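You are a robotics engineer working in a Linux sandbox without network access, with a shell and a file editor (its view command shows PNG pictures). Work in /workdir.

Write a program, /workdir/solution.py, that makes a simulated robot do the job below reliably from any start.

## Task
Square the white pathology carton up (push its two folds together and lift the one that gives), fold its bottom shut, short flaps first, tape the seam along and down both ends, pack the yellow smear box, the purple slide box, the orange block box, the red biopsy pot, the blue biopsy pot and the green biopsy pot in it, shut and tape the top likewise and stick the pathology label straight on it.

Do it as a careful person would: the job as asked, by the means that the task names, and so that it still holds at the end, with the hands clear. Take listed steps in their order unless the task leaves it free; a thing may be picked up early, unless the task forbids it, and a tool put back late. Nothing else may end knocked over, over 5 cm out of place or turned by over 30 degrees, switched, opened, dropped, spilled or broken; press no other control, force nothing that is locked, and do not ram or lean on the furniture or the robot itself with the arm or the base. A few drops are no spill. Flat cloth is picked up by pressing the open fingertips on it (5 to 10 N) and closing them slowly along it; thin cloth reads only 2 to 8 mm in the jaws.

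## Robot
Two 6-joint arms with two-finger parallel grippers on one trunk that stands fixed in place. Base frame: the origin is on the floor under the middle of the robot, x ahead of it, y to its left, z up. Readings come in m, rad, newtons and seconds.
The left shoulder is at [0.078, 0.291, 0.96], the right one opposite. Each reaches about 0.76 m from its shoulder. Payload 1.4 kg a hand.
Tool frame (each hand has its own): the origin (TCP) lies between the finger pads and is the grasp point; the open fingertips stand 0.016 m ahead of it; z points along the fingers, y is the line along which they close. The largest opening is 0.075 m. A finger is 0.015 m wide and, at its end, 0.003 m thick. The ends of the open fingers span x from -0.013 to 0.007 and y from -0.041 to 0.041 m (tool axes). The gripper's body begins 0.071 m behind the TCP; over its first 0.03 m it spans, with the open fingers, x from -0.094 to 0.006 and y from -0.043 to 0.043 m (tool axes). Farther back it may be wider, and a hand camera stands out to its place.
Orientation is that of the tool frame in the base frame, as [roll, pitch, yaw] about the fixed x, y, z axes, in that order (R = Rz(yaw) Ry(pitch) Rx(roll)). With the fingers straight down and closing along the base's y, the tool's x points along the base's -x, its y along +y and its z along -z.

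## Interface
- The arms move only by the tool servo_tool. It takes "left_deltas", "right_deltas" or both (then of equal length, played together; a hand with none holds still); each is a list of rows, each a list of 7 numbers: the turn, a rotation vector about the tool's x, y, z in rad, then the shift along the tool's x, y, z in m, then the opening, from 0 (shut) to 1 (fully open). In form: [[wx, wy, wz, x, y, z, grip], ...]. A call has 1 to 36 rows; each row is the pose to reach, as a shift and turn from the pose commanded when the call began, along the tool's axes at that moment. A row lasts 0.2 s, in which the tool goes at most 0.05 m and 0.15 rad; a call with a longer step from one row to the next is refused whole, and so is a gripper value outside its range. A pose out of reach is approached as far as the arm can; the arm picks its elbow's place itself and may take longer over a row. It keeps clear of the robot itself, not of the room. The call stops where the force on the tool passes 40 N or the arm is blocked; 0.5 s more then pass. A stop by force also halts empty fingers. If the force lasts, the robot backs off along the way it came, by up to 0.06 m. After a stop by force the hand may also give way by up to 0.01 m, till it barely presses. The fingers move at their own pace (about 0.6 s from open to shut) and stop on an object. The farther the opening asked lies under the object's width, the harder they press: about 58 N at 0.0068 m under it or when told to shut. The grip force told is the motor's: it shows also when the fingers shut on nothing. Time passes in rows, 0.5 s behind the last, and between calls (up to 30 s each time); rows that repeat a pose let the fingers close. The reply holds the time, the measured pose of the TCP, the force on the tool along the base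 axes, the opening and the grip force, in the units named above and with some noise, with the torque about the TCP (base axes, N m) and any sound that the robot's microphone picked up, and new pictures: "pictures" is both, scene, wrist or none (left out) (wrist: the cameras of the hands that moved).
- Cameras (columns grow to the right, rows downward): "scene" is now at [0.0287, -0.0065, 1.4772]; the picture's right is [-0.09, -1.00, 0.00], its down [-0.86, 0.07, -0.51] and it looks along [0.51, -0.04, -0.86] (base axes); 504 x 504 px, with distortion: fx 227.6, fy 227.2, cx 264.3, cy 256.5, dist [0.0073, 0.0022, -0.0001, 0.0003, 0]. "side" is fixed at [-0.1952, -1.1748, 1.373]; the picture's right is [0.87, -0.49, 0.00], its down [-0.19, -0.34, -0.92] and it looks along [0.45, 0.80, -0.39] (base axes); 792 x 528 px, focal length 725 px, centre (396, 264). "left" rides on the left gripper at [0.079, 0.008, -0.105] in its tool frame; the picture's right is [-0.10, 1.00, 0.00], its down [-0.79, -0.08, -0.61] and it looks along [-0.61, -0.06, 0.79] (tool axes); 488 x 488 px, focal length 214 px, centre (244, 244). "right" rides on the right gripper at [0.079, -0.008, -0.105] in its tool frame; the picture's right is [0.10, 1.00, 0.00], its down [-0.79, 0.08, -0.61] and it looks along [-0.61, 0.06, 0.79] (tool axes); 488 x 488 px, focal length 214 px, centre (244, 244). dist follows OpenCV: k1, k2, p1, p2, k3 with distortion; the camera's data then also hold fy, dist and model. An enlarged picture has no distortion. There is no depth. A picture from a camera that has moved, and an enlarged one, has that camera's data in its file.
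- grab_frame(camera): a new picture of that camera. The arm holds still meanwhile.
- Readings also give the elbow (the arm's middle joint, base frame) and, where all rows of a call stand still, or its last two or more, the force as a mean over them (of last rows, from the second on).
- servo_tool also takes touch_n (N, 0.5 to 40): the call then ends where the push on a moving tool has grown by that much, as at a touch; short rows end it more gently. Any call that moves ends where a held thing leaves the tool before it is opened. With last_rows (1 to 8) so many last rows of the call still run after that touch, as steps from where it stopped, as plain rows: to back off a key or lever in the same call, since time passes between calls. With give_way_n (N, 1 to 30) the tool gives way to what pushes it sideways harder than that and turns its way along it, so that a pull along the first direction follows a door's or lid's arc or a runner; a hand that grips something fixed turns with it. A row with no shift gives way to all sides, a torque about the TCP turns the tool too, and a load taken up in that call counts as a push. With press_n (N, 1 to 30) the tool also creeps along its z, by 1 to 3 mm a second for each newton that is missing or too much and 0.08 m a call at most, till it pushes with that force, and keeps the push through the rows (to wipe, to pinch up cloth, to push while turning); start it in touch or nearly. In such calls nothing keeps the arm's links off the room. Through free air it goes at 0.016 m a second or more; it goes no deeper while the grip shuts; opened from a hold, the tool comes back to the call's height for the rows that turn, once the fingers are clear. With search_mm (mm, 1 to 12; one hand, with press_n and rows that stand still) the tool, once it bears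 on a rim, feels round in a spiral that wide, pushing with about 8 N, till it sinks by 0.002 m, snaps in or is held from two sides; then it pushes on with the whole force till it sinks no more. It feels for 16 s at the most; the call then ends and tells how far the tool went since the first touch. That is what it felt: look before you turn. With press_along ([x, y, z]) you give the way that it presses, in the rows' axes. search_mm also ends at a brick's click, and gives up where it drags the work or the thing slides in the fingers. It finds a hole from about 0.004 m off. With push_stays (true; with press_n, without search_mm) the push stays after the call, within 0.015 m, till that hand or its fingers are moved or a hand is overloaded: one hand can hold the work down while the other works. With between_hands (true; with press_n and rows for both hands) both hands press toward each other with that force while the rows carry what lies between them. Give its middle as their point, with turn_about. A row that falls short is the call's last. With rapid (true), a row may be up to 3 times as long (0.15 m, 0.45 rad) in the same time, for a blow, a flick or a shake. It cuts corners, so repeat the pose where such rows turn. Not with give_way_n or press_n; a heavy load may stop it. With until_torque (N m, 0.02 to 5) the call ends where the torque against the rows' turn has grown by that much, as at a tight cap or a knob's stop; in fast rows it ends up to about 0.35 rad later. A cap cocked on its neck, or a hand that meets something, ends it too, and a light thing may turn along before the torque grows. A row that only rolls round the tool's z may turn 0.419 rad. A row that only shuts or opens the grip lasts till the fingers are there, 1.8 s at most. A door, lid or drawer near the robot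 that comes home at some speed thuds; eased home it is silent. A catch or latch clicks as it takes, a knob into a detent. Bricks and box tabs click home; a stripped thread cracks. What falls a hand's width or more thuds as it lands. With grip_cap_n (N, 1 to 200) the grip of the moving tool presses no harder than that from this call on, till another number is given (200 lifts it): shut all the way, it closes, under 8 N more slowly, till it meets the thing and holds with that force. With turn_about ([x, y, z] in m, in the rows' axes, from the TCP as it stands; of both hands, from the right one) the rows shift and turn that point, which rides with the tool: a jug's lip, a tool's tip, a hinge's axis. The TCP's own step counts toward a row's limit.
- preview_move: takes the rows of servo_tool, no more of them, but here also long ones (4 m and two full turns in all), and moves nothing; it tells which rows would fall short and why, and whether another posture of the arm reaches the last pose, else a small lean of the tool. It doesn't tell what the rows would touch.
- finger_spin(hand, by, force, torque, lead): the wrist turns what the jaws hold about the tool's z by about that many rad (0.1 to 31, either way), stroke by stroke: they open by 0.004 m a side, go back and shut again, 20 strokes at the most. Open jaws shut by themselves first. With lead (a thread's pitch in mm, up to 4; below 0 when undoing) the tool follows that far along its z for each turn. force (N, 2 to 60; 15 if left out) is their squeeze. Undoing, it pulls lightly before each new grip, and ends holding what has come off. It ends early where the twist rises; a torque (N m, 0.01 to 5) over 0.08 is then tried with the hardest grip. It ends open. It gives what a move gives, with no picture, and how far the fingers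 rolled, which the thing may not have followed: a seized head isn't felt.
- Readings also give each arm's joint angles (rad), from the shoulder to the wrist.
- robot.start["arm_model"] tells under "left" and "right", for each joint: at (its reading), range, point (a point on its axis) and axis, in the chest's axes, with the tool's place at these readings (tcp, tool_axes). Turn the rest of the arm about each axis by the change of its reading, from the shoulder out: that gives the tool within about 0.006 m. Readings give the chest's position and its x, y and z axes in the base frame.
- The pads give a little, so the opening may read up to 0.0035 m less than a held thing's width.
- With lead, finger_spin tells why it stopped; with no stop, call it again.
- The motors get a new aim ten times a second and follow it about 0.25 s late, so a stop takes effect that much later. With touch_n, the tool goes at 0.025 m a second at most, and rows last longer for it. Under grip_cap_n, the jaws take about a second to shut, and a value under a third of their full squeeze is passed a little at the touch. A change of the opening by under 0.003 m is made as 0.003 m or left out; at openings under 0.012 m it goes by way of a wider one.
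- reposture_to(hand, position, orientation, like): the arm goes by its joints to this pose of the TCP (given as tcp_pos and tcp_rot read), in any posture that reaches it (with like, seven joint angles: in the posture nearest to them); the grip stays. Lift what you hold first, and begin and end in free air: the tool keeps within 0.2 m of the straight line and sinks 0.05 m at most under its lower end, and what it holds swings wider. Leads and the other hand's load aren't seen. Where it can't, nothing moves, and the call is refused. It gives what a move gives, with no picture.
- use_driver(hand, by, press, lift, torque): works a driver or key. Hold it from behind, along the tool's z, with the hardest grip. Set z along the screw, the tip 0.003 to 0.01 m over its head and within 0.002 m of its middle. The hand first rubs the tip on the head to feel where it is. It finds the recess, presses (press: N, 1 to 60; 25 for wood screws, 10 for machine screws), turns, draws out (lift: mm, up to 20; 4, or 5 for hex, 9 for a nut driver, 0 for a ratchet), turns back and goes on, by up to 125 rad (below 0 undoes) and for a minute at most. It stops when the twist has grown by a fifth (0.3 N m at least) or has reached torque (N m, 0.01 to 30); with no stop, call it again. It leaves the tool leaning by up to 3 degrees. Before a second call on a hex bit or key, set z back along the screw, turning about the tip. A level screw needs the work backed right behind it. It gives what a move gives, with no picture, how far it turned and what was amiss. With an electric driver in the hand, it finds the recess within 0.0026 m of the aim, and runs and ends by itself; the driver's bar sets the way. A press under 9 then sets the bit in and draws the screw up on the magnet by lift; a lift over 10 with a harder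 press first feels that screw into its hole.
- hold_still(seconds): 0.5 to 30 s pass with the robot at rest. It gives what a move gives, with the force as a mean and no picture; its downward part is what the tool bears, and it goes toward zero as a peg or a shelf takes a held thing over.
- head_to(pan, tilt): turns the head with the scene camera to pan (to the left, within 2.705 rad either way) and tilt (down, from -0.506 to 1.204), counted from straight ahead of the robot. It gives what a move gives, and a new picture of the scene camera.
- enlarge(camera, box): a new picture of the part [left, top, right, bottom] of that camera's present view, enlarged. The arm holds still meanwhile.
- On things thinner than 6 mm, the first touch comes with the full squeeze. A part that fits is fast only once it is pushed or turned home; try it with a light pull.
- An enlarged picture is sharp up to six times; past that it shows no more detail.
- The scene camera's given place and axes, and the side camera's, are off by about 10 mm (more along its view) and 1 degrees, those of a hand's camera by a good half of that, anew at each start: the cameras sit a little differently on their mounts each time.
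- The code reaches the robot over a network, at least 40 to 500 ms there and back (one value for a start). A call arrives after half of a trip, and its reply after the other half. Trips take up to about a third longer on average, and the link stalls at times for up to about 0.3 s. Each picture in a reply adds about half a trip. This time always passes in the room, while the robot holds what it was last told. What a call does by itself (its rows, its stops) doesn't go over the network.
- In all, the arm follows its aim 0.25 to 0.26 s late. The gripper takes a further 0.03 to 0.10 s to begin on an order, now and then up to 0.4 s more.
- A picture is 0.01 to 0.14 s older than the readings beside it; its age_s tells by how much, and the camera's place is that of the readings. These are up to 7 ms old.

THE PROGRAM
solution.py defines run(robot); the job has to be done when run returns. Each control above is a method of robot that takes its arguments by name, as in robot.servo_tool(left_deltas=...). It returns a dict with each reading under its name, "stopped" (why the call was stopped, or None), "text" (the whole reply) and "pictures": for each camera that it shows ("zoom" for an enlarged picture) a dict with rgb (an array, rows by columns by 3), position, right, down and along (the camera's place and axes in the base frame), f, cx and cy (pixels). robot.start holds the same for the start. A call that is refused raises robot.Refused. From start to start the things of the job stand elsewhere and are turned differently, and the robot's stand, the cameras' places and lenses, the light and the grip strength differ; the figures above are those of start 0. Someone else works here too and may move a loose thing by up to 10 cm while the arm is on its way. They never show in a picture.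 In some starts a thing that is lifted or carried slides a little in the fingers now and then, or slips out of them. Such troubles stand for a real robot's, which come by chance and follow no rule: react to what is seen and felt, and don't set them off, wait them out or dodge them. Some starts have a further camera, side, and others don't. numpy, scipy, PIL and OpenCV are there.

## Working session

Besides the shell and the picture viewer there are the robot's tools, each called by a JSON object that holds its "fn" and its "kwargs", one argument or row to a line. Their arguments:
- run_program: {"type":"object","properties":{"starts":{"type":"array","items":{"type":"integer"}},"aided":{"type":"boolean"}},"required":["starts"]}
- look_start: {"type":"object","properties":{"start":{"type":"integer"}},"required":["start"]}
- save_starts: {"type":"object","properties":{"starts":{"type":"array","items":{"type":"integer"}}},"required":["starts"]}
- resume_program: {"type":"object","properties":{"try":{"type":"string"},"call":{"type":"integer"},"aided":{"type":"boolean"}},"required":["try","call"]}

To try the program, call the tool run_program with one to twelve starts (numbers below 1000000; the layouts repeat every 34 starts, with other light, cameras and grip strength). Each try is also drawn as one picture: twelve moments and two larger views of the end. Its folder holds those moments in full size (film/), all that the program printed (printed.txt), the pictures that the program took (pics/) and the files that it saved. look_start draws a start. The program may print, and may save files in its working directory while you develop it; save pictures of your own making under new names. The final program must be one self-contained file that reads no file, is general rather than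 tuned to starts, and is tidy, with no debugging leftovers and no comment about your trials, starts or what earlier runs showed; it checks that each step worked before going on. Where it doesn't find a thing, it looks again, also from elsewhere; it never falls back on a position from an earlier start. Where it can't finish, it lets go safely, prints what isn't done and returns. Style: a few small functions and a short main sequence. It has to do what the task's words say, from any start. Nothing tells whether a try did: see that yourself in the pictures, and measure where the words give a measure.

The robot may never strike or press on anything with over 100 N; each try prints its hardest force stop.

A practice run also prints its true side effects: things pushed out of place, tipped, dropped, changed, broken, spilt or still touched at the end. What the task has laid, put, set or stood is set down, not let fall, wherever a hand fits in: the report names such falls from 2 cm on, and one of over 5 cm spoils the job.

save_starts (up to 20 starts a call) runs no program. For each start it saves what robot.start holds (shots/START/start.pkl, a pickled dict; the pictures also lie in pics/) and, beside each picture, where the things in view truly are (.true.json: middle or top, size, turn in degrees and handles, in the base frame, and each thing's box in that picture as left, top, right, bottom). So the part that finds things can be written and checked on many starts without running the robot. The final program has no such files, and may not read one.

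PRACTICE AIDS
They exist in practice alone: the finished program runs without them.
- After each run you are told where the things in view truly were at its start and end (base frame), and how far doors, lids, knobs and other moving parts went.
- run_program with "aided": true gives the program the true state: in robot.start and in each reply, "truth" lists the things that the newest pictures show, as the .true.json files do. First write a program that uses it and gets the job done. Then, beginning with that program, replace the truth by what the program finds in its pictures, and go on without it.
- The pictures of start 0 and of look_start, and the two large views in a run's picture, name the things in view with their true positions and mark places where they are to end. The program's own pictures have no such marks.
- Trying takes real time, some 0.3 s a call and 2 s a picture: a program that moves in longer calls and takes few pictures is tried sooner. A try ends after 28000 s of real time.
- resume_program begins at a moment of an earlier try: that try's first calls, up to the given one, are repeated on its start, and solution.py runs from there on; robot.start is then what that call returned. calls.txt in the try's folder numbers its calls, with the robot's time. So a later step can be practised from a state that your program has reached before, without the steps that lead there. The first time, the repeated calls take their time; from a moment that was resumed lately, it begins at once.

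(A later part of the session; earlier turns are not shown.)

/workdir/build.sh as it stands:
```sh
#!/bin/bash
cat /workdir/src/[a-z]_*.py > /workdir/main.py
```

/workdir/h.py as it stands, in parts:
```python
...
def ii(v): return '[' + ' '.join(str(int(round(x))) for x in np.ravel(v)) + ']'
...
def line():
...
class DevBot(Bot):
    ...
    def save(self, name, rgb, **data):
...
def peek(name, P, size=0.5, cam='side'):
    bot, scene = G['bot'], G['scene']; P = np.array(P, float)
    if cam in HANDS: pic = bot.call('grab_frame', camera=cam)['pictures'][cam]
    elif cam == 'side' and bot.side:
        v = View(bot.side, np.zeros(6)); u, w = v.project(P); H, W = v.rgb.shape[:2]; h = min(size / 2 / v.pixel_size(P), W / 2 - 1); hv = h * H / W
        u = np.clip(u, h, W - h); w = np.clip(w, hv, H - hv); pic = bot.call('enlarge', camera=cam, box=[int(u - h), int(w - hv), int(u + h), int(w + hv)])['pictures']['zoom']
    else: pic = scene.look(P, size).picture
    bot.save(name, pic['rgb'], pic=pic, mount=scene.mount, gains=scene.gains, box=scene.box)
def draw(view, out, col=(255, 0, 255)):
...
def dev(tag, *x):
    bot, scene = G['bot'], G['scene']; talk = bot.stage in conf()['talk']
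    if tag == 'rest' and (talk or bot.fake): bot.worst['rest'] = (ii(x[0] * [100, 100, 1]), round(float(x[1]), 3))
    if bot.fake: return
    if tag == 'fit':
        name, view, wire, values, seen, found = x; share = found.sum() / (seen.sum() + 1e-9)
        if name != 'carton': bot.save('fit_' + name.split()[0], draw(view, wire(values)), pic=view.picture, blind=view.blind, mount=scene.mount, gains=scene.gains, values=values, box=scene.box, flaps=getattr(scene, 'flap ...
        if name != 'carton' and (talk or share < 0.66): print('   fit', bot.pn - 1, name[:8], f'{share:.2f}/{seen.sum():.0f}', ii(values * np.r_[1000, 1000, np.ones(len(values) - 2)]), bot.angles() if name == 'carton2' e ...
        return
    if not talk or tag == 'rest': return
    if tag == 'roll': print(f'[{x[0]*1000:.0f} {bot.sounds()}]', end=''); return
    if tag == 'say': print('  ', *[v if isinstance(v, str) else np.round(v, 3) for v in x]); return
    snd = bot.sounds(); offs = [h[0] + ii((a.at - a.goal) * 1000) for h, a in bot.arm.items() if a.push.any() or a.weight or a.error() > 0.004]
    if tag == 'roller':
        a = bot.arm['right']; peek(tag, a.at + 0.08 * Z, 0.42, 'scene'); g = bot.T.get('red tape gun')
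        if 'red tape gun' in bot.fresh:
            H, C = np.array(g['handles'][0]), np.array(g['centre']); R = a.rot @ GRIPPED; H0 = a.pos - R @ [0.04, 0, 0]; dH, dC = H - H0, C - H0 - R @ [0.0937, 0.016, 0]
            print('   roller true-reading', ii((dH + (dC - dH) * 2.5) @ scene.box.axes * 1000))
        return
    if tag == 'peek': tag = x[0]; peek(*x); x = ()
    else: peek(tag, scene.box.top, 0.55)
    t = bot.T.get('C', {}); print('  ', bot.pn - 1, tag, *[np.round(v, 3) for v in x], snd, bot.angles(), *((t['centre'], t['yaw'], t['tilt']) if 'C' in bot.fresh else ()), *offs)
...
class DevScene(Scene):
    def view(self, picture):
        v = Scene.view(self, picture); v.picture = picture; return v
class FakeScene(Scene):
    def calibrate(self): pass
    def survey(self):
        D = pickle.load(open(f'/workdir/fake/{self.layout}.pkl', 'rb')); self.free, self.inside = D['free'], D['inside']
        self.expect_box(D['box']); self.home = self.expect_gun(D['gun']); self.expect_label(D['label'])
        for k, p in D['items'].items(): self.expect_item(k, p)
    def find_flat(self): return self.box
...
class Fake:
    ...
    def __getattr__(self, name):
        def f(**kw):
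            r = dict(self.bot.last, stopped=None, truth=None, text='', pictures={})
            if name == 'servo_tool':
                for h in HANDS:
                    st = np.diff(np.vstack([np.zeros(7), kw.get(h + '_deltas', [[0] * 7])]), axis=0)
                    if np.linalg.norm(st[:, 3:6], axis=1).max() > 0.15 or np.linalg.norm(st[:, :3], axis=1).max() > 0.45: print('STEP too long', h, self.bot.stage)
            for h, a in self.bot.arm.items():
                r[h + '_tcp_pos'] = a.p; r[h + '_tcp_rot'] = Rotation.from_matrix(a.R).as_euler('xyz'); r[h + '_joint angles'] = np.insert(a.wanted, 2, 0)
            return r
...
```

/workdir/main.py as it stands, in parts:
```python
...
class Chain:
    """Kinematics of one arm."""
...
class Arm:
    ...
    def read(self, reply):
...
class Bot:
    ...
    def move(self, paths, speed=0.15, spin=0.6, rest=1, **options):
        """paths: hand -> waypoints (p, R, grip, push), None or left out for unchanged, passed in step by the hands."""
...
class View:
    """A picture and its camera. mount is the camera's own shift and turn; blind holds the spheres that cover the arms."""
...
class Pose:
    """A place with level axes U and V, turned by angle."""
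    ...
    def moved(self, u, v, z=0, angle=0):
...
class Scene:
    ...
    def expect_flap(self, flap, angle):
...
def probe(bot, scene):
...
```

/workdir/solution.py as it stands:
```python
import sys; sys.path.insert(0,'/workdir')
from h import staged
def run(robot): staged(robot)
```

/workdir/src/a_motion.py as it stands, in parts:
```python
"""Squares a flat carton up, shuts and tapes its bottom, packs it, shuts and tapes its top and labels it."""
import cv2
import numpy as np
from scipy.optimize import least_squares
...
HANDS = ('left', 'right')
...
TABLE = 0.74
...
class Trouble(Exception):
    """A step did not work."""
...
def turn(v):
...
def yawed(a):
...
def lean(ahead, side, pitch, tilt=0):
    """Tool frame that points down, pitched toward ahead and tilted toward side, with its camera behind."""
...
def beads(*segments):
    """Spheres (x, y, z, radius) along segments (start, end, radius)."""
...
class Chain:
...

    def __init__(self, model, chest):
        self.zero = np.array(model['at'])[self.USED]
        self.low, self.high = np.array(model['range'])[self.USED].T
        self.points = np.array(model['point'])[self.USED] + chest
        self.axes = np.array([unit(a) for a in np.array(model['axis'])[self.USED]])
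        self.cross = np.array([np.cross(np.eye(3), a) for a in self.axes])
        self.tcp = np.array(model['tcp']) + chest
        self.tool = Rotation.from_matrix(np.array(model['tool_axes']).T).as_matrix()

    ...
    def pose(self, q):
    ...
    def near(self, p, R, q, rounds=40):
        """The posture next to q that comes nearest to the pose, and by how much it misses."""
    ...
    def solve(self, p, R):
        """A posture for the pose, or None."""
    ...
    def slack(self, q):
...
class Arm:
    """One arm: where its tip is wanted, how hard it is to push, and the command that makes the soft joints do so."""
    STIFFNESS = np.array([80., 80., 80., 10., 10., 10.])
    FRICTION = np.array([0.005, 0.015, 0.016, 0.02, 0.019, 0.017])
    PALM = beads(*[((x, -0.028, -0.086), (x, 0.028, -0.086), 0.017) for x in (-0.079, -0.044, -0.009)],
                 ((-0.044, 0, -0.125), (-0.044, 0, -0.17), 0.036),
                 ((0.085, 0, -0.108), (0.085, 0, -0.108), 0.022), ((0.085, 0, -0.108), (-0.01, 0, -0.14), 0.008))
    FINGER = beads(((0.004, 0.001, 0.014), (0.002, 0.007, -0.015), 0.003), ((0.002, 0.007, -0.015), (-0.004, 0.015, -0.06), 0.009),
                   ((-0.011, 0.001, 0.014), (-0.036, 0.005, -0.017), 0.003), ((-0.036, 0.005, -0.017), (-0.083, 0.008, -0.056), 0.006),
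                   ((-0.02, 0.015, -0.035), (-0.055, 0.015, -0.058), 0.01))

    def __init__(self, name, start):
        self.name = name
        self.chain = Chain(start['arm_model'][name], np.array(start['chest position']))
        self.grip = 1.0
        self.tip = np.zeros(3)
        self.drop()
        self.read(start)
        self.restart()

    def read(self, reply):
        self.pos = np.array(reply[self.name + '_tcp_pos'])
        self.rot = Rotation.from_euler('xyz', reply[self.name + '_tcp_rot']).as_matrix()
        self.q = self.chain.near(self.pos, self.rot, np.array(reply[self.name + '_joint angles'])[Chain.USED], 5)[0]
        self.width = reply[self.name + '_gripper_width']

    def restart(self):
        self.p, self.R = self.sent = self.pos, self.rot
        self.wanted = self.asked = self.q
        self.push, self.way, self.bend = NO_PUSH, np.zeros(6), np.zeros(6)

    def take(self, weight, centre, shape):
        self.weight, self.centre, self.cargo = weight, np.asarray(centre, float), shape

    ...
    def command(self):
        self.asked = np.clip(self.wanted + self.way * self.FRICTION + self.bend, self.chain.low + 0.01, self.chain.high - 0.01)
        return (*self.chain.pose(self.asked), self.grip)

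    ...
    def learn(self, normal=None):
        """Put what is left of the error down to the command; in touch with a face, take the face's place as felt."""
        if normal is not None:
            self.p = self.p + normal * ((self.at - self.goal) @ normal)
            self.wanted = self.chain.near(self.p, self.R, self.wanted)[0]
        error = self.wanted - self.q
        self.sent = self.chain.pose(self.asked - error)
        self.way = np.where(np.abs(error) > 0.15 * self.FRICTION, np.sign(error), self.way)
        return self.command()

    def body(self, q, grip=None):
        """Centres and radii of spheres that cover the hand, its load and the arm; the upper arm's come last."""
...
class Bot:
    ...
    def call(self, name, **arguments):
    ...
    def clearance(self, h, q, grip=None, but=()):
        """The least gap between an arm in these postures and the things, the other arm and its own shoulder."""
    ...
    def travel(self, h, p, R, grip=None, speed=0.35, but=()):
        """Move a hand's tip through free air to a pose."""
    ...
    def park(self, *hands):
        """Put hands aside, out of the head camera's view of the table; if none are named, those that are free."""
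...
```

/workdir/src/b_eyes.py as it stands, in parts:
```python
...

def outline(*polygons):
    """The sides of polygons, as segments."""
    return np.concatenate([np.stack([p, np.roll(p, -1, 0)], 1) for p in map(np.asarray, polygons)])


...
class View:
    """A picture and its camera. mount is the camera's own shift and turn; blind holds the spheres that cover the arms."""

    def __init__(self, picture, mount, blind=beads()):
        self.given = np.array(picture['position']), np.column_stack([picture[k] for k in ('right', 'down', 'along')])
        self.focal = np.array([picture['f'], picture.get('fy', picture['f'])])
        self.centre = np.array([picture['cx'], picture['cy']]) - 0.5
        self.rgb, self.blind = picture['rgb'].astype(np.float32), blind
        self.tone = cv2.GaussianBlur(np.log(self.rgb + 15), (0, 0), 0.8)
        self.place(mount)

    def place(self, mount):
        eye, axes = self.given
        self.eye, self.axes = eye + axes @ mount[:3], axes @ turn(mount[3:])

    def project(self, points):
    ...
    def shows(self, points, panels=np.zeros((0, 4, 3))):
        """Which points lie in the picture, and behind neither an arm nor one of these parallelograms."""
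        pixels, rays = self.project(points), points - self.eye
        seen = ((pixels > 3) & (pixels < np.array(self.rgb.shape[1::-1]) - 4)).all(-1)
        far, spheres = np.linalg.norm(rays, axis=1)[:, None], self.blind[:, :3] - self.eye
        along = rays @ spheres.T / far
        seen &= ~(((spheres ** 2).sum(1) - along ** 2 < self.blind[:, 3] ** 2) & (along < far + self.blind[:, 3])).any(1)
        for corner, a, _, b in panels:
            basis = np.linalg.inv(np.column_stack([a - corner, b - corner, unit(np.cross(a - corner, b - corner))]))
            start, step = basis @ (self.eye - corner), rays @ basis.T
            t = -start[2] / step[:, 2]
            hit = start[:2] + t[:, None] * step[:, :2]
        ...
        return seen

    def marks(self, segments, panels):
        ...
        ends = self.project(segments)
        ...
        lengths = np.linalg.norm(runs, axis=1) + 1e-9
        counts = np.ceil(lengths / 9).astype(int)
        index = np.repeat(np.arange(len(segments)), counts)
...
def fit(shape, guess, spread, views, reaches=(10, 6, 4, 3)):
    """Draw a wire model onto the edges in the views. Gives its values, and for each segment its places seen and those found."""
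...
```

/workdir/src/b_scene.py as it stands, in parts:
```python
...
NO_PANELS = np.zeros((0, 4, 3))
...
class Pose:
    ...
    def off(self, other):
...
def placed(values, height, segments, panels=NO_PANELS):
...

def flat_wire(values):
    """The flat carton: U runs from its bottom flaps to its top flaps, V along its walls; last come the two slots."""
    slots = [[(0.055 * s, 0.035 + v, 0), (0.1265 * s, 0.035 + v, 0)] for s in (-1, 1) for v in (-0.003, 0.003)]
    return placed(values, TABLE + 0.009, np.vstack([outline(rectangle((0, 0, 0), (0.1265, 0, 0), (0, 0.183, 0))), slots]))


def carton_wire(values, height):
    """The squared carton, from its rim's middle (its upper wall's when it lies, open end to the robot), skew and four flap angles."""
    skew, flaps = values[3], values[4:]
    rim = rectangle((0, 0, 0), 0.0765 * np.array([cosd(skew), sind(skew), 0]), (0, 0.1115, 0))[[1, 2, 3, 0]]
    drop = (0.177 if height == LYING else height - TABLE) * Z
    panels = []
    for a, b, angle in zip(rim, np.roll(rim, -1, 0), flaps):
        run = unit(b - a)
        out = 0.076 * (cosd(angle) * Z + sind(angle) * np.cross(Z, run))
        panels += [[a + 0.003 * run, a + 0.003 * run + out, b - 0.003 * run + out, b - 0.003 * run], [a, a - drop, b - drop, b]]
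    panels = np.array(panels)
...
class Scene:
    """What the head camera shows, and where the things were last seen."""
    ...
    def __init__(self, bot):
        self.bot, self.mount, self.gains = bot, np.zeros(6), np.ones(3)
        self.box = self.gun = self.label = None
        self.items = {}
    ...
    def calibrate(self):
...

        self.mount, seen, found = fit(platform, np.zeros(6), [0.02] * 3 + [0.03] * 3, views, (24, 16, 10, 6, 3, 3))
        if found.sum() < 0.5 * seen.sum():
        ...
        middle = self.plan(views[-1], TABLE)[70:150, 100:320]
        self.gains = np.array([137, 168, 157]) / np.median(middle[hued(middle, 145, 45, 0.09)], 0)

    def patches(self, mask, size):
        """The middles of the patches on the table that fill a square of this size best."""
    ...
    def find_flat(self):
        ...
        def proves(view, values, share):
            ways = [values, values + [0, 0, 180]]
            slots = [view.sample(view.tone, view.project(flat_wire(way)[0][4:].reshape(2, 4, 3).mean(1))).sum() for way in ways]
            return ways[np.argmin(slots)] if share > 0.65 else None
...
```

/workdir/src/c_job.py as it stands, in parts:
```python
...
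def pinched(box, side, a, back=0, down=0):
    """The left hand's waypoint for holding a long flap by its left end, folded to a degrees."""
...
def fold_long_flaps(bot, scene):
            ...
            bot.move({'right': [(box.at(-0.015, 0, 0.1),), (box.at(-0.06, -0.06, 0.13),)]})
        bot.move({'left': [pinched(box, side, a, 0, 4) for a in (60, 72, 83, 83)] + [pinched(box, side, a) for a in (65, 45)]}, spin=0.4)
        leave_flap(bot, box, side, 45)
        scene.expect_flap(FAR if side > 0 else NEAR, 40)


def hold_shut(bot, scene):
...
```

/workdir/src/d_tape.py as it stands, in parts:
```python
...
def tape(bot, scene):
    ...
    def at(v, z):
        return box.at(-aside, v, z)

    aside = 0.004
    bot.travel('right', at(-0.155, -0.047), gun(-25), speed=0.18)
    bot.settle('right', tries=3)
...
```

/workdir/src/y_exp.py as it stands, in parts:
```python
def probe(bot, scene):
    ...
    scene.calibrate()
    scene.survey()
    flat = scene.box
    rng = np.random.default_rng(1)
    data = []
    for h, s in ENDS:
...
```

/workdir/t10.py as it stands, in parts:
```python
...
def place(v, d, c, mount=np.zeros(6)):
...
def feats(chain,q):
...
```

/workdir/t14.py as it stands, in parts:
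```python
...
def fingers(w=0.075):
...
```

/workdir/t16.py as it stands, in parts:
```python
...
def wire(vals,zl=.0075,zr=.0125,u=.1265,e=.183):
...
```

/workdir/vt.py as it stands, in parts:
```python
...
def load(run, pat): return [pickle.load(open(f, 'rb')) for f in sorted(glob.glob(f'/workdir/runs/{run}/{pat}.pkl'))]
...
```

View /workdir/v/a.png

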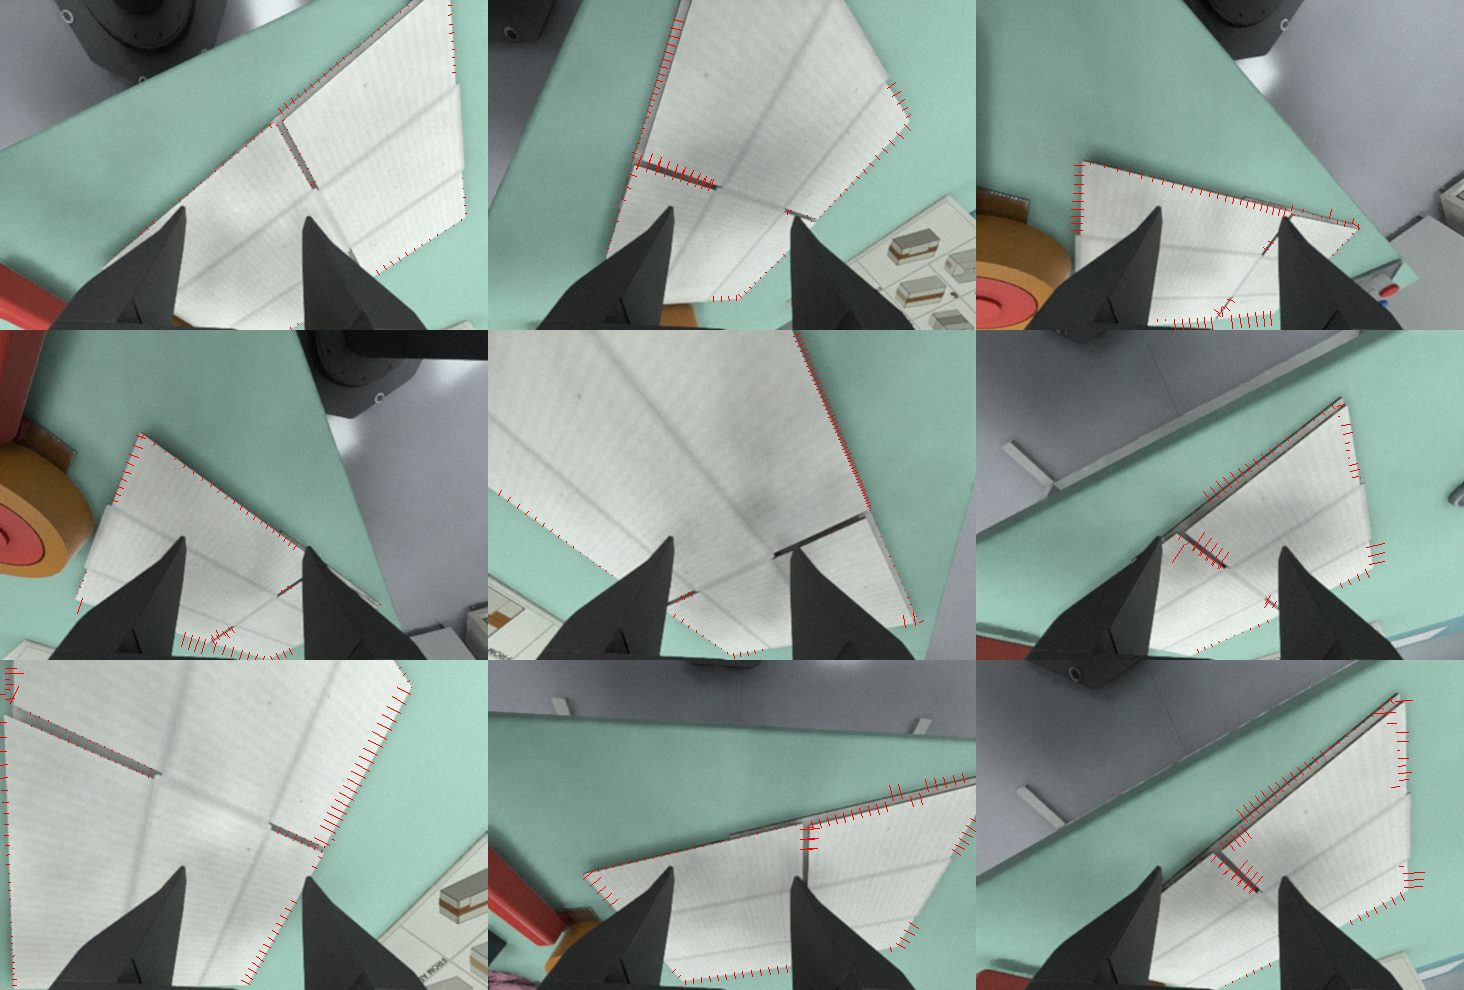

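```bash
cd /workdir; export OMP_NUM_THREADS=1; cat > t17.py <<'E'
exec(open('t16.py').read().split('rng=')[0])
for n in (31,5,12):
    data, flat, T, model = pickle.load(open(f'runs/084_start{n}/probe.pkl','rb'))
    c=np.array(T['C']['centre']); tv=Pose(c,flat.angle,0).moved(0,-.075).values
    for h,s in ENDS:
        chain=Chain(model[h],np.array([0,0,0.96])); D=[d for d in data if d['h']==h][::2]
        v=View(D[0]['pic'],np.zeros(6))
        def fs(m): v.place(np.r_[m,0,0,0]); return D[0]['pos']+fingers()@D[0]['rot'].T,NO_PANELS
        m,_,f=fit(fs,np.zeros(3),[.005]*3,[v],(16,10,6,4,3)); m=np.r_[m,0,0,0]
        V=[WV(d['pic']) for d in D]; F=[feats(chain,d['q']) for d in D]; e=1e-7; line=[]
        for mode in range(5):
            def corr(x,f):
                w=f[2]@x[6:9]; return f[0]@(x[:6]+x[9:15]*f[1]+x[15:21]*np.tanh(f[1]/.05))+np.r_[np.cross(w,-f[2]@[0,0,.016]),w]
            def shape(x):
                for v,d,f in zip(V,D,F): place(v,d,corr(x,f),m+np.r_[x[24:27],0,0,0]); v.focal=np.array([213.6]*2)*(1+x[27])
                return wire(tv+x[21:24])
            x,seen,found=fit(shape,np.zeros(28),np.r_[[.03]*6,[.008]*3,np.array([e,.004,.004,.02,.02,.02])*(1 if mode in(1,3) else e),np.array([e,e,e,.01,.01,.01])*(1 if mode in (2,3) else e),e,e,e,[e]*3,.02 if mode==4 else e],V,(24,16,10,6,4,4,3,3))
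            line.append(f'{found.sum()/seen.sum():.2f} '+(ii(x[10:15]*1000) if mode in (1,3) else '')+(ii(x[18:21]*1000) if mode in (2,3) else '')+(f'{x[27]:.3f}' if mode==4 else ''))
        print(n,h[0],*line,sep=' | ')
E
python t17.py
```

```text
31 | l | 0.84  | 0.85 [2 2 18 -9 -4] | 0.83 [6 -1 -5] | 0.81 [0 3 -13 2 0][7 -3 1] | 0.79 -0.018
31 | r | 0.78  | 0.92 [1 -7 22 8 0] | 0.82 [6 -1 2] | 0.90 [1 -5 30 -2 0][-5 1 1] | 0.77 -0.006
5 | l | 0.78  | 0.81 [-1 2 17 9 3] | 0.78 [7 2 1] | 0.79 [-2 -1 -4 -1 2][7 2 5] | 0.78 0.004
5 | r | 0.78  | 0.81 [-3 -3 17 -4 -1] | 0.79 [3 -1 -3] | 0.83 [-3 -3 16 21 0][5 -3 0] | 0.78 0.016
12 | l | 0.87  | 0.89 [1 1 6 -8 4] | 0.87 [-1 1 18] | 0.85 [0 2 6 -4 4][-4 2 16] | 0.90 0.005
12 | r | 0.84  | 0.93 [1 3 9 41 2] | 0.92 [0 5 6] | 0.96 [2 1 9 -1 0][-5 5 2] | 0.83 -0.015
```

```bash
cd /workdir; cp -r src old_src8; python - <<'E'
p='src/a_motion.py'; s=open(p).read()
s=s.replace("""    def __init__(self, model, chest):
        self.zero = np.array(model['at'])[self.USED]
""","""    def __init__(self, start, name):
        model, chest = start['arm_model'][name], np.array(start['chest position'])
        self.zero = np.array(model['at'])[self.USED]
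""")
s=s.replace('''    """One arm: where its tip is wanted, how hard it is to push, and the command that makes the soft joints do so."""''',
'''    """One arm: where its tip is wanted, how hard it is to push, and the command that makes the soft joints do so.
    told is the arm as its readings and commands have it; chain is the arm with its joints' offsets allowed for."""''')
s=s.replace("self.chain = Chain(start['arm_model'][name], np.array(start['chest position']))","self.told, self.chain = Chain(start, name), Chain(start, name)")
s=s.replace("""        self.pos = np.array(reply[self.name + '_tcp_pos'])
        self.rot = Rotation.from_euler('xyz', reply[self.name + '_tcp_rot']).as_matrix()
        self.q = self.chain.near(self.pos, self.rot, np.array(reply[self.name + '_joint angles'])[Chain.USED], 5)[0]
""","""        self.reading = np.array(reply[self.name + '_tcp_pos']), Rotation.from_euler('xyz', reply[self.name + '_tcp_rot']).as_matrix()
        self.q = self.told.near(*self.reading, np.array(reply[self.name + '_joint angles'])[Chain.USED], 5)[0]
        self.pos, self.rot = self.chain.pose(self.q)
""")
s=s.replace("self.p, self.R = self.sent = self.pos, self.rot","self.p, self.R, self.sent = self.pos, self.rot, self.reading")
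s=s.replace("return (*self.chain.pose(self.asked), self.grip)","return (*self.told.pose(self.asked), self.grip)")
s=s.replace("self.sent = self.chain.pose(self.asked - error)","self.sent = self.told.pose(self.asked - error)")
s=s.replace("""    def take(self, weight""","""    def correct(self, offsets):
        self.chain.zero = self.told.zero - offsets
        (self.pos, self.rot), (self.p, self.R) = self.chain.pose(self.q), self.chain.pose(self.wanted)

    def take(self, weight""")
open(p,'w').write(s)

p='src/b_eyes.py'; s=open(p).read()
s=s.replace('''    """A picture and its camera. mount is the camera's own shift and turn; blind holds the spheres that cover the arms."""

    def __init__(self, picture, mount, blind=beads()):
        self.given = np.array(picture['position']), np.column_stack([picture[k] for k in ('right', 'down', 'along')])
''','''    """A picture and its camera. mount is the camera's own shift and turn; blind holds the spheres that cover the arms."""

    def __init__(self, picture, mount, blind=beads(), carrier=BASE):
        p, R = carrier
        self.given = R.T @ (picture['position'] - p), R.T @ np.column_stack([picture[k] for k in ('right', 'down', 'along')])
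''')
s=s.replace("""        self.place(mount)

    def place(self, mount):
        eye, axes = self.given
        self.eye, self.axes = eye + axes @ mount[:3], axes @ turn(mount[3:])
""","""        self.place(mount, carrier)

    def place(self, mount, carrier=BASE):
        (eye, axes), (p, R) = self.given, carrier
        self.eye, self.axes = p + R @ (eye + axes @ mount[:3]), R @ axes @ turn(mount[3:])
""")
s=s.replace(".all(-1)\n        far, spheres",".all(-1) & (rays @ self.axes[:, 2] > 0.03)\n        far, spheres")
s=s.replace("& (along < far + self.blind[:, 3])).any(1)","& (along > 0.04) & (along < far + self.blind[:, 3])).any(1)")
s=s.replace("counts = np.ceil(lengths / 9).astype(int)","counts = np.ceil(lengths.clip(0, 900) / 9).astype(int)")
s=s.replace("def outline(*polygons)","BASE = np.zeros(3), np.eye(3)\n\n\ndef outline(*polygons)")
open(p,'w').write(s)

p='src/b_scene.py'; s=open(p).read()
a=s.index("def flat_wire"); b=s.index("def carton_wire")
s=s[:a]+'''def flat_wire(values):
    """The upper flaps of the flat carton: U runs from its bottom flaps to its top flaps, V along its walls."""
    flaps = [[(0.054 * s, v, 0.0125), (0.1265 * s, v, 0.0125), (0.1265 * s, w, z), (0.054 * s, w, z)]
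             for s in (-1, 1) for v, w, z in ((0.038, 0.183, 0.0075), (0.032, -0.183, 0.0125))]
    return placed(values, TABLE, np.vstack([outline(flap)[:3] for flap in flaps]))


def finger_wire():
    """The open fingers' outline as their own camera sees it, in the tool's axes."""
    inner = [(-0.04, 0.0388, -0.0245), (-0.0108, 0.0388, 0.016), (0.005, 0.0388, 0.016)]
    outer = [(0.005, 0.0409, 0.016), (0.006, 0.045, -0.0115), (0.006, 0.0525, -0.03)]
    finger = np.vstack([outline(inner)[:2], outline(outer)[:2]])
    return np.vstack([finger, finger * [1, -1, 1]]), NO_PANELS


'''+s[b:]
s=s.replace("view.project(flat_wire(way)[0][4:].reshape(2, 4, 3).mean(1))","view.project(flat_wire(way)[0][::3].reshape(2, 4, 3).mean(1))")
s=s.replace("""        self.bot, self.mount, self.gains = bot, np.zeros(6), np.ones(3)
""","""        self.bot = bot
        self.mounts, self.gains = ({camera: np.full(size, value) for camera in ('scene', *HANDS)} for size, value in ((6, 0.0), (3, 1.0)))
""")
s=s.replace("""    def view(self, picture):
        blind = np.vstack([np.column_stack(arm.body(arm.q)) + [0, 0, 0, 0.01] for arm in self.bot.arm.values()])
        return View(dict(picture, rgb=picture['rgb'] * self.gains), self.mount, blind)
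""","""    def view(self, picture, camera='scene', carrier=BASE):
        blind = np.vstack([np.column_stack(arm.body(arm.q)) + [0, 0, 0, 0.004 if h == camera else 0.01] for h, arm in self.bot.arm.items()])
        return View(dict(picture, rgb=picture['rgb'] * self.gains[camera]), self.mounts[camera], blind, carrier)

    def hand_view(self, h):
        arm = self.bot.arm[h]
        view = self.view(self.bot.call('grab_frame', camera=h)['pictures'][h], h, arm.reading)
        view.place(self.mounts[h], (arm.pos, arm.rot))
        return view
""")
s=s.replace("self.mount, seen, found = fit(platform","self.mounts['scene'], seen, found = fit(platform").replace("self.gains = np.array([137","self.gains['scene'] = np.array([137")
s=s.replace("""    def patches(self""",'''    def lookouts(self, h, flat):
        """Tool poses of all kinds from which a hand's camera sees the flat carton."""
        arm, chance, postures = self.bot.arm[h], np.random.default_rng(0), []
        for yaw, pitch, tilt, far in chance.uniform((-100, -5, -35, 0.24), (100, 55, 35, 0.34), (300, 4)):
            R = lean(*yawed(yaw).T[:2], pitch, tilt)
            q = arm.chain.solve(flat.top - R @ (far * np.array([-0.4, 0, 0.92]) + [0.079, 0, -0.105]), R)
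            if q is not None and arm.chain.slack(q) > 0.1 and self.bot.clearance(h, q, 1) > 0.04:
                postures.append(q)
        chosen = postures[:1]
        while len(chosen) < 8:
            chosen.append(max(postures, key=lambda q: np.linalg.norm(chosen - q, axis=1).min()))
        return [arm.chain.pose(q) for q in sorted(chosen, key=lambda q: q[5])]

    def calibrate_hand(self, h):
        """Find the offsets of an arm's joints from its camera's pictures of the flat carton and of its own fingers."""
        arm = self.bot.arm[h]
        for _ in range(3):
            flat, shots = self.box, []
            for p, R in self.lookouts(h, flat):
                self.bot.travel(h, p, R, 1)
                shots.append((self.hand_view(h), arm.q))
            self.bot.park()
            bare, values = copy.copy(shots[0][0]), np.zeros(9)
            bare.blind = beads()

            def fingers(shift):
                bare.place(np.r_[shift, values[6:]])
                return finger_wire()

            def carton(values):
                for view, q in shots:
                    view.place(np.r_[shift, values[6:]], arm.told.pose(q + values[:6]))
                return flat_wire(flat.values)

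            for _ in range(2):
                shift = fit(fingers, np.zeros(3), [0.005] * 3, [bare], (16, 10, 6, 4, 3))[0]
                values, seen, found = fit(carton, np.zeros(9), [0.03] * 6 + [0.008] * 3, [view for view, _ in shots], (24, 16, 10, 6, 4, 3))
            dev('hand', h, shots, shift, values, found.sum() / seen.sum())
            if self.find_flat().off(flat) < 0.006 and found.sum() > 0.55 * seen.sum():
                arm.correct(values[:6])
                self.mounts[h] = np.r_[shift, values[6:]]
                white = np.median(bare.rgb[bare.rgb.sum(-1) > np.percentile(bare.rgb.sum(-1), 97)], 0)
                self.gains[h] = white.mean() / white
                return
        raise Trouble(f'the {h} arm cannot be calibrated')

    def patches(self''')
open(p,'w').write(s)
p='src/a_motion.py'; s=open(p).read(); s=s.replace("import cv2\n","import copy\n\nimport cv2\n"); open(p,'w').write(s)
p='src/z_main.py'; s=open(p).read(); s=s.replace("    scene.survey()\n","    scene.survey()\n    for h in HANDS:\n        scene.calibrate_hand(h)\n"); open(p,'w').write(s)
p='src/d_tape.py'; s=open(p).read(); s=s.replace("    aside = 0.004\n","").replace("box.at(-aside, v, z)","box.at(0, v, z)"); open(p,'w').write(s)

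p='h.py'; s=open(p).read()
s=s.replace("mount=scene.mount,","mount=scene.mounts,")
s=s.replace("""    def view(self, picture):
        v = Scene.view(self, picture);""","""    def view(self, picture, *a):
        v = Scene.view(self, picture, *a);""")
s=s.replace("    def calibrate(self): pass\n","    def calibrate(self): pass\n    def calibrate_hand(self, h):\n        for p, R in self.lookouts(h, self.box): self.bot.travel(h, p, R, 1)\n        self.bot.park()\n")
s=s.replace("r[h + '_tcp_pos'] = a.p; r[h + '_tcp_rot'] = Rotation.from_matrix(a.R)","p, R = a.told.pose(a.wanted); r[h + '_tcp_pos'] = p; r[h + '_tcp_rot'] = Rotation.from_matrix(R)")
s=s.replace("    if not talk or tag == 'rest': return\n","""    if tag == 'hand':
        h, shots, shift, values, share = x; print(f'[{h[0]} {share:.2f}', ii(shift * 1000), ii(np.degrees(values) * 10), end='] ')
        if talk: bot.save('hand', np.vstack([np.hstack([draw(v, flat_wire(scene.box.values))[:330] for v, q in shots[k:k + 4]]) for k in (0, 4)]))
        return
    if not talk or tag == 'rest': return
""")
open(p,'w').write(s)
E
rm src/y_exp.py
time ./go.sh "" tipover "" all
```

```text
0 | square lgap(-0.007, square_u:990) | square rgap(-0.004, square_u:990) | shorts detour(1.6, plough:1074)
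1 | stand detour(1.8, stand_up:1043) | shorts detour(1.6, plough:1074) | tape detour(1.6, lay_gun:1226)
2 | square rgap(-0.014, square_u:990) | shorts detour(1.6, plough:1074)
3 | square lgap(-0.007, square_u:990) | square rgap(-0.007, square_u:990) | stand detour(1.8, stand_up:1043) | shorts detour(1.6, plough:1074)
4 | shorts detour(1.6, plough:1074)
5 | FAIL square square_u:1013 the right hand cannot reach [0.445 0.136 0.877]
6 | square lgap(-0.004, square_u:990) | square rgap(-0.02, square_u:990) | stand detour(1.8, stand_up:1043) | shorts detour(1.6, plough:1074)
7 | shorts detour(1.6, plough:1074) | tape detour(1.8, tape:1291)
8 | square rgap(-0.006, square_u:990) | shorts detour(1.6, plough:1074)
9 | shorts detour(1.6, plough:1074)
10 | stand detour(1.8, stand_up:1043) | shorts detour(1.6, plough:1074) | tape detour(1.6, lay_gun:1226)
11 | square rgap(-0.005, square_u:990) | FAIL shorts fold_sho:1095 plough:1081 the left hand cannot reach [0.434 0.016 0.953]
12 | shorts detour(1.6, plough:1074) | gunturn detour(3.1, lay_gun:1226) | tape detour(2.6, tape:1291)
13 | stand detour(1.8, stand_up:1043) | shorts detour(1.6, plough:1074)
14 | stand detour(1.8, stand_up:1043) | shorts detour(1.6, plough:1074) | tape detour(1.6, lay_gun:1226)
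15 | square rgap(-0.008, square_u:990) | shorts detour(1.6, plough:1074)
16 | FAIL square square_u:986 approach:948 the left hand cannot reach [0.627 0.113 0.793]
17 | stand detour(1.8, stand_up:1043) | shorts detour(1.6, plough:1074)
18 | square rgap(-0.004, square_u:990) | stand detour(1.8, stand_up:1043) | shorts detour(1.6, plough:1074)
19 | slide rgap(-0.009, slide_fl:970) | shorts detour(1.6, plough:1074) | gunturn detour(3.1, lay_gun:1226) | tape detour(2.3, tape:1291)
20 | FAIL square square_u:1013 the right hand cannot reach [0.416 0.16  0.866]
21 | shorts detour(1.6, plough:1074)
22 | square rgap(-0.012, square_u:990) | shorts detour(1.6, plough:1074)
23 | square rgap(-0.007, square_u:990) | FAIL stand stand_up:1046 the right hand cannot reach [ 0.509 -0.036  1.053]
24 | stand detour(1.8, stand_up:1043) | shorts detour(1.6, plough:1074)
25 | stand detour(1.8, stand_up:1043) | shorts detour(1.6, plough:1074)
26 | FAIL stand stand_up:1051 the right hand cannot reach [0.443 0.057 1.034]
27 | square rgap(-0.007, square_u:990) | stand detour(1.8, stand_up:1043) | shorts detour(1.6, plough:1074)
28 | square rgap(-0.008, square_u:990) | stand detour(1.8, stand_up:1043) | shorts detour(1.6, plough:1074) | tape detour(1.6, lay_gun:1226)
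29 | square rgap(-0.02, square_u:990) | FAIL stand stand_up:1050 the right hand cannot reach [0.547 0.006 0.98 ]
30 | FAIL stand stand_up:1046 the right hand cannot reach [0.311 0.153 0.991]
31 | shorts detour(1.6, plough:1074)
32 | shorts detour(1.6, plough:1074) | gunturn rest([24 -46 62], 0.008)
33 | shorts detour(1.6, plough:1074) | tape detour(1.6, lay_gun:1226)
real	2m1.672s
user	3m39.410s
sys	0m2.569s
```

```bash
cd /workdir; ./go.sh "" tape "survey,square,tape" none
```

```text
(no output)
```

{"fn": "run_program", "kwargs": {
  "starts": [31],
  "aided": true
}}

```text
start 31: the program ran to its end; ended at 608 s after 340 calls; force stops 0; side effects: lab carton is still touched; lab carton left bottom is still touched; lab carton front bottom is still touched; lab gun is still touched; picture: runs/085_start31/film.png
truly, at the start (base frame, m): white pathology carton middle [0.418, -0.034, 0.742], turned -77.0 degrees; yellow smear box middle [0.347, 0.215, 0.755], turned 24.0 degrees; white pathology carton inside top [0.375, -0.044, 0.818], turned -77.0 degrees; purple slide box middle [0.283, 0.373, 0.759], turned 25.0 degrees; orange block box middle [0.315, 0.294, 0.761], turned 18.0 degrees; red biopsy pot middle [0.371, 0.408, 0.765], turned 22.0 degrees; blue biopsy pot middle [0.403, 0.33, 0.765], turned 22.0 degrees; green biopsy pot middle [0.435, 0.251, 0.765], turned 22.0 degrees; pathology label middle [0.34, -0.571, 0.815], turned -72.0 degrees; specimen tray middle [0.352, 0.309, 0.746], turned 22.0 degrees; white pathology carton left bottom flap middle [0.328, -0.019, 0.748], turned to 0.0 degrees (shut 90.0, open 0.0); white pathology carton front bottom flap middle [0.332, -0.054, 0.742], turned to 0.0 degrees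 (shut 90.0, open 0.0); white pathology carton left wall middle [0.41, 0.0, 0.748], turned to 2.0 degrees (shut 90.0, open 0.0); white pathology carton back bottom flap middle [0.366, -0.2, 0.751], turned to 0.0 degrees (shut 90.0, open 0.0); white pathology carton back wall middle [0.453, -0.18, 0.751], turned to 178.0 degrees (shut 90.0, open 0.0); white pathology carton left top flap middle [0.493, 0.02, 0.748], turned to 0.0 degrees (shut 90.0, open 0.0)
truly, at the end (base frame, m): white pathology carton middle [0.48, -0.078, 0.866], turned -33.0 degrees; yellow smear box middle [0.347, 0.215, 0.755], turned 24.0 degrees; white pathology carton inside top [0.521, -0.014, 0.911], turned -33.0 degrees; purple slide box middle [0.283, 0.373, 0.759], turned 25.0 degrees; orange block box middle [0.315, 0.294, 0.761], turned 18.0 degrees; red biopsy pot middle [0.371, 0.408, 0.765], turned 22.0 degrees; blue biopsy pot middle [0.403, 0.33, 0.765], turned 22.0 degrees; green biopsy pot middle [0.435, 0.251, 0.765], turned 22.0 degrees; pathology label middle [0.34, -0.571, 0.815], turned -72.0 degrees; white pathology carton left bottom flap middle [0.461, 0.023, 0.91], turned to 94.6 degrees (shut 90.0, open 0.0); white pathology carton front bottom flap middle [0.493, -0.058, 0.947], turned to 38.1 degrees (shut 90.0, open 0.0); white pathology carton left wall middle [0.43, 0.045, 0.866], turned to 87.4 degrees (shut 90.0, open 0.0); red tape gun middle [0.647, -0.13, 1.009], turned 135.0 degrees; white pathology carton back bottom flap middle [0.557, 0.029, 0.948], turned to 35.7 degrees (shut 90.0, open 0.0); white pathology carton left top flap middle [0.43, 0.045, 0.782], turned to 0.0 degrees (shut 90.0, open 0.0); white pathology carton back wall middle [0.569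, 0.047, 0.866], turned to 92.6 degrees (shut 90.0, open 0.0)
truly, parts that move: white pathology carton left bottom flap turns from 90 (shut) to 0 (open) degrees: 0 at the start, 0 to 149.9 on the way, 94.6 at the end; white pathology carton front bottom flap turns from 90 (shut) to 0 (open) degrees: 0 at the start, -1.1 to 46.1 on the way, 38.1 at the end; white pathology carton left wall turns from 90 (shut) to 0 (open) degrees: 2 at the start, 2 to 101 on the way, 87.4 at the end; white pathology carton back bottom flap turns from 90 (shut) to 0 (open) degrees: 0 at the start, -14 to 45 on the way, 35.7 at the end; white pathology carton back wall turns from 90 (shut) to 0 (open) degrees: 178 at the start, 45 to 178 on the way, 92.6 at the end; white pathology carton left top flap turns from 90 (shut) to 0 (open) degrees: 0 at the start, 0 to 0 on the way, 0 at the end; white pathology carton front top flap turns from 90 (shut) to 0 (open) degrees: 0 at the start, 0 to 1.4 on the way, 1 at the end; disinfectant spray trigger turns from 0 (shut) to 22 (open) degrees: -0 at the start, -0 to -0 on the way, -0 at the end
   fit 0 flat car 0.92/130 [433 -107 13] 
   fit 1 tape gun 0.93/148 [284 -383 -8] 
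   fit 2 label 0.94/82 [338 -569 19] 
   fit 3 yellow s 1.00/101 [346 216 24] 
   fit 4 purple s 0.96/108 [282 373 26] 
   fit 5 orange b 1.00/102 [314 295 19] 
   fit 6 red biop 1.00/46 [369 409 -9] 
   fit 7 blue bio 1.00/46 [402 330 6] 
   fit 8 green bi 1.00/46 [434 251 -6] 
[l 0.82 [1 3 -7] [-6 -7 16 -4 2 6 7 11 -6]]    fit 10 flat car 0.95/132 [434 -107 13] 
[r 0.89 [0 1 3] [-13 -5 15 -13 -24 -1 0 1 -7]]    fit 12 flat car 0.92/132 [433 -107 13] 
== survey 86
== slide 104    fit 17 flat car 0.99/92 [468 -71 16] 
   fit 18 flat car 0.93/123 [469 -71 16] 
   squeeze 8 0.371 0.003 0.01
   squeeze 12 0.371 0.006 0.023
   squeeze 16 0.371 0.009 0.023
   squeeze 20 0.371 0.012 0.024
   squeeze 24 0.371 0.017 0.024
   19 square  bbf=-0 btf=0 bw=79 lbf=-0 ltf=-0 lw=101 rw=101 [0.461, 0.006, 0.743] -78.0 1 l[14 7 1] r[10 -1 8]
   20 120  bbf=-0 btf=0 bw=45 fbf=0 rbf=0 rw=135 [0.464, -0.012, 0.742] -77.0 0 r[-5 2 -12]
   21 overfolded  bbf=-0 btf=0 bw=45 fbf=0 rbf=0 rw=135 [0.466, -0.007, 0.742] -77.0 0 r[7 -27 20]
   22 back  bbf=-0 btf=0 bw=90 rbf=0 rtf=-0 rw=90 [0.469, 0.007, 0.742] -76.0 0 r[2 2 10]
   23 left  bbf=-0 btf=0 bw=95 rbf=0 rtf=-0 rw=85 [0.469, 0.007, 0.742] -76.0 0 l[3 1 1]
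== square 145
== stand 162 == shorts 213 == gunturn 232 == shift 248 == longs 285    fit 40 tape gun 0.84/150 [301 -395 54] 
   fit 41 tape gun 0.94/121 [299 -394 54] 
   fit 42 tape gun 0.93/121 [298 -393 53] 
   fit 43 tape gun 0.83/150 [301 -395 55] 
   fit 44 carton2 0.84/385 [508 -47 54 0 34 85 39 86] fbf=39 ftf=1 rtf=-0
   fit 45 carton2 0.85/271 [508 -47 54 1 33 98 39 -15] bbf=36 bw=91 fbf=39 lbf=87 lw=89 rbf=86
   46 held  bbf=36 fbf=40 lbf=94 ltf=0 lw=89 rbf=86 [0.475, -0.085, 0.866] -39.0 90 l[-20 -3 -14] r[4 1 0]
   fit 47 carton2 0.71/203 [523 -26 51 0 88 90 38 -18] bbf=36 fbf=40 lbf=94 ltf=0 lw=89 rbf=86
   roller true-reading [6 10 -8]
[-6 ][-2 ][1 ][2 ][2 ][-6 ][5 ][12 ][22 ][24 ]FAIL tape tape:1300 roll_alo:1272 the roller lost the carton call 340
```

```bash
cd /workdir; python - <<'E'
p='src/c_job.py'; s=open(p).read()
s=s.replace("""        bot.move({'left': [pinched(box, side, a, 0, 4) for a in (60, 72, 83, 83)] + [pinched(box, side, a) for a in (65, 45)]}, spin=0.4)
""","""        bot.move({'left': [pinched(box, side, a, 0, 4) for a in (60, 72, 83)]}, spin=0.4)
        dev('83')
        bot.move({'left': [pinched(box, side, 90, 0, 8)]}, spin=0.4)
        dev('90')
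        bot.move({'left': [pinched(box, side, 90, 0, 14)]}, spin=0.4)
        dev('90+')
        bot.move({'left': [pinched(box, side, a) for a in (65, 45)]}, spin=0.4)
""").replace("""        scene.expect_flap(FAR if side > 0 else NEAR, 40)
""","""        scene.expect_flap(FAR if side > 0 else NEAR, 40)
        dev('rest.')
""")
open(p,'w').write(s)
E
./go.sh "runs/085_start31 shift" longs "longs" 31
```

```text
== longs lgap=0.023@fold_lon:1145 lslack=0.0@fold_lon:1150 rgap=0.055@fold_lon:1144 rslack=0.252@fold_lon:1147 0.4s
```

{"fn": "resume_program", "kwargs": {
  "try": "runs/085_start31",
  "call": 248,
  "aided": true
}}

```text
start 31: the program ran to its end; ended at 523 s after 51 calls; force stops 0; side effects: none; picture: runs/086_start31/film.png
truly, at the start (base frame, m): white pathology carton middle [0.418, -0.034, 0.742], turned -77.0 degrees; yellow smear box middle [0.347, 0.215, 0.755], turned 24.0 degrees; white pathology carton inside top [0.375, -0.044, 0.818], turned -77.0 degrees; purple slide box middle [0.283, 0.373, 0.759], turned 25.0 degrees; orange block box middle [0.315, 0.294, 0.761], turned 18.0 degrees; red biopsy pot middle [0.371, 0.408, 0.765], turned 22.0 degrees; blue biopsy pot middle [0.403, 0.33, 0.765], turned 22.0 degrees; green biopsy pot middle [0.435, 0.251, 0.765], turned 22.0 degrees; pathology label middle [0.34, -0.571, 0.815], turned -72.0 degrees; specimen tray middle [0.352, 0.309, 0.746], turned 22.0 degrees; white pathology carton left bottom flap middle [0.328, -0.019, 0.748], turned to 0.0 degrees (shut 90.0, open 0.0); white pathology carton front bottom flap middle [0.332, -0.054, 0.742], turned to 0.0 degrees (shut 90.0, open 0.0); white pathology carton left wall middle [0.41, 0.0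, 0.748], turned to 2.0 degrees (shut 90.0, open 0.0); white pathology carton back bottom flap middle [0.366, -0.2, 0.751], turned to 0.0 degrees (shut 90.0, open 0.0); white pathology carton back wall middle [0.453, -0.18, 0.751], turned to 178.0 degrees (shut 90.0, open 0.0); white pathology carton left top flap middle [0.493, 0.02, 0.748], turned to 0.0 degrees (shut 90.0, open 0.0)
truly, at the end (base frame, m): white pathology carton middle [0.468, -0.109, 0.866], turned -35.0 degrees; yellow smear box middle [0.347, 0.215, 0.755], turned 24.0 degrees; white pathology carton inside top [0.512, -0.046, 0.911], turned -35.0 degrees; purple slide box middle [0.283, 0.373, 0.759], turned 25.0 degrees; orange block box middle [0.315, 0.294, 0.761], turned 18.0 degrees; red biopsy pot middle [0.371, 0.408, 0.765], turned 22.0 degrees; blue biopsy pot middle [0.403, 0.33, 0.765], turned 22.0 degrees; green biopsy pot middle [0.435, 0.251, 0.765], turned 22.0 degrees; pathology label middle [0.34, -0.571, 0.815], turned -72.0 degrees; white pathology carton left bottom flap middle [0.454, -0.007, 0.914], turned to 88.6 degrees (shut 90.0, open 0.0); white pathology carton left wall middle [0.423, 0.016, 0.866], turned to 87.4 degrees (shut 90.0, open 0.0); white pathology carton front bottom flap middle [0.484, -0.087, 0.944], turned to 46.3 degrees (shut 90.0, open 0.0); white pathology carton back bottom flap middle [0.547, -0.008, 0.946], turned to 40.9 degrees (shut 90.0, open 0.0); white pathology carton left top flap middle [0.423, 0.016, 0.782], turned to 0.0 degrees (shut 90.0, open 0.0); white pathology carton back wall middle [0.562, 0.013, 0.866], turned to 92.6 degrees (shut 90.0, open 0.0); white pathology carton right bottom flap middle [0.576, -0.089, 0.914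], turned to 88.5 degrees (shut 90.0, open 0.0)
truly, parts that move: white pathology carton left bottom flap turns from 90 (shut) to 0 (open) degrees: 0 at the start, 0 to 149.9 on the way, 88.6 at the end; white pathology carton front bottom flap turns from 90 (shut) to 0 (open) degrees: 0 at the start, -1.1 to 82.4 on the way, 46.3 at the end; white pathology carton left wall turns from 90 (shut) to 0 (open) degrees: 2 at the start, 2 to 135 on the way, 87.4 at the end; white pathology carton back bottom flap turns from 90 (shut) to 0 (open) degrees: 0 at the start, -14 to 82.2 on the way, 40.9 at the end; white pathology carton back wall turns from 90 (shut) to 0 (open) degrees: 178 at the start, 45 to 178 on the way, 92.6 at the end; white pathology carton left top flap turns from 90 (shut) to 0 (open) degrees: 0 at the start, 0 to 0 on the way, 0 at the end; white pathology carton front top flap turns from 90 (shut) to 0 (open) degrees: 0 at the start, 0 to 1.4 on the way, 1 at the end; white pathology carton back top flap turns from 90 (shut) to 0 (open) degrees: 0 at the start, 0 to 0.2 on the way, 0.2 at the end
   fit 0 carton2 0.93/411 [505 -20 56 -3 -1 80 1 75] bbf=-1 bw=93 fbf=-1 lbf=80 ltf=0 lw=87 rbf=76
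   fit 1 carton2 0.93/407 [504 -21 55 -2 -4 79 1 75] bbf=-1 bw=93 fbf=-1 lbf=80 ltf=0 lw=87 rbf=76
   2 83  bbf=82 bw=88 fbf=-1 lbf=90 ltf=0 lw=92 rbf=89 [0.474, -0.095, 0.866] -34.0 90 l[0 3 1] r[0 -4 12]
   3 90  bbf=82 bw=88 fbf=-1 lbf=98 ltf=0 lw=92 rbf=89 [0.476, -0.099, 0.871] -34.0 89 l[0 -1 9] r[0 -4 12]
   4 90+  bbf=82 bw=88 fbf=-1 lbf=98 ltf=0 lw=92 rbf=89 [0.475, -0.099, 0.871] -34.0 90 l[0 -1 6] r[0 -4 12]
   5 rest.  bbf=45 bw=88 fbf=-1 lbf=89 ltf=0 lw=92 rbf=84 [0.472, -0.098, 0.866] -34.0 90 r[0 -3 12]
   fit 6 carton2 0.89/332 [509 -31 56 4 45 87 -1 83] bbf=45 bw=88 fbf=-1 lbf=89 ltf=0 lw=92 rbf=84
   fit 7 carton2 0.92/282 [510 -32 56 3 43 88 1 84] bbf=45 bw=88 fbf=-1 lbf=89 ltf=0 lw=92
   8 83  bbf=41 bw=90 fbf=82 lbf=89 ltf=0 lw=90 rbf=89 [0.471, -0.11, 0.866] -35.0 90 l[3 -2 1] r[-3 1 -5]
   9 90  bbf=41 bw=90 fbf=82 lbf=89 ltf=0 lw=90 rbf=89 [0.476, -0.11, 0.88] -34.0 94 l[6 -2 11] r[-3 1 -5]
   10 90+  bbf=41 bw=90 fbf=82 lbf=89 ltf=0 lw=90 rbf=89 [0.475, -0.11, 0.88] -34.0 94 l[4 -2 8] r[-3 1 -5]
   11 rest.  bbf=41 bw=93 fbf=46 lbf=89 ltf=0 lw=87 rbf=88 [0.468, -0.109, 0.866] -35.0 90 l[1 -4 8] r[-4 1 -5]
== longs 299
```

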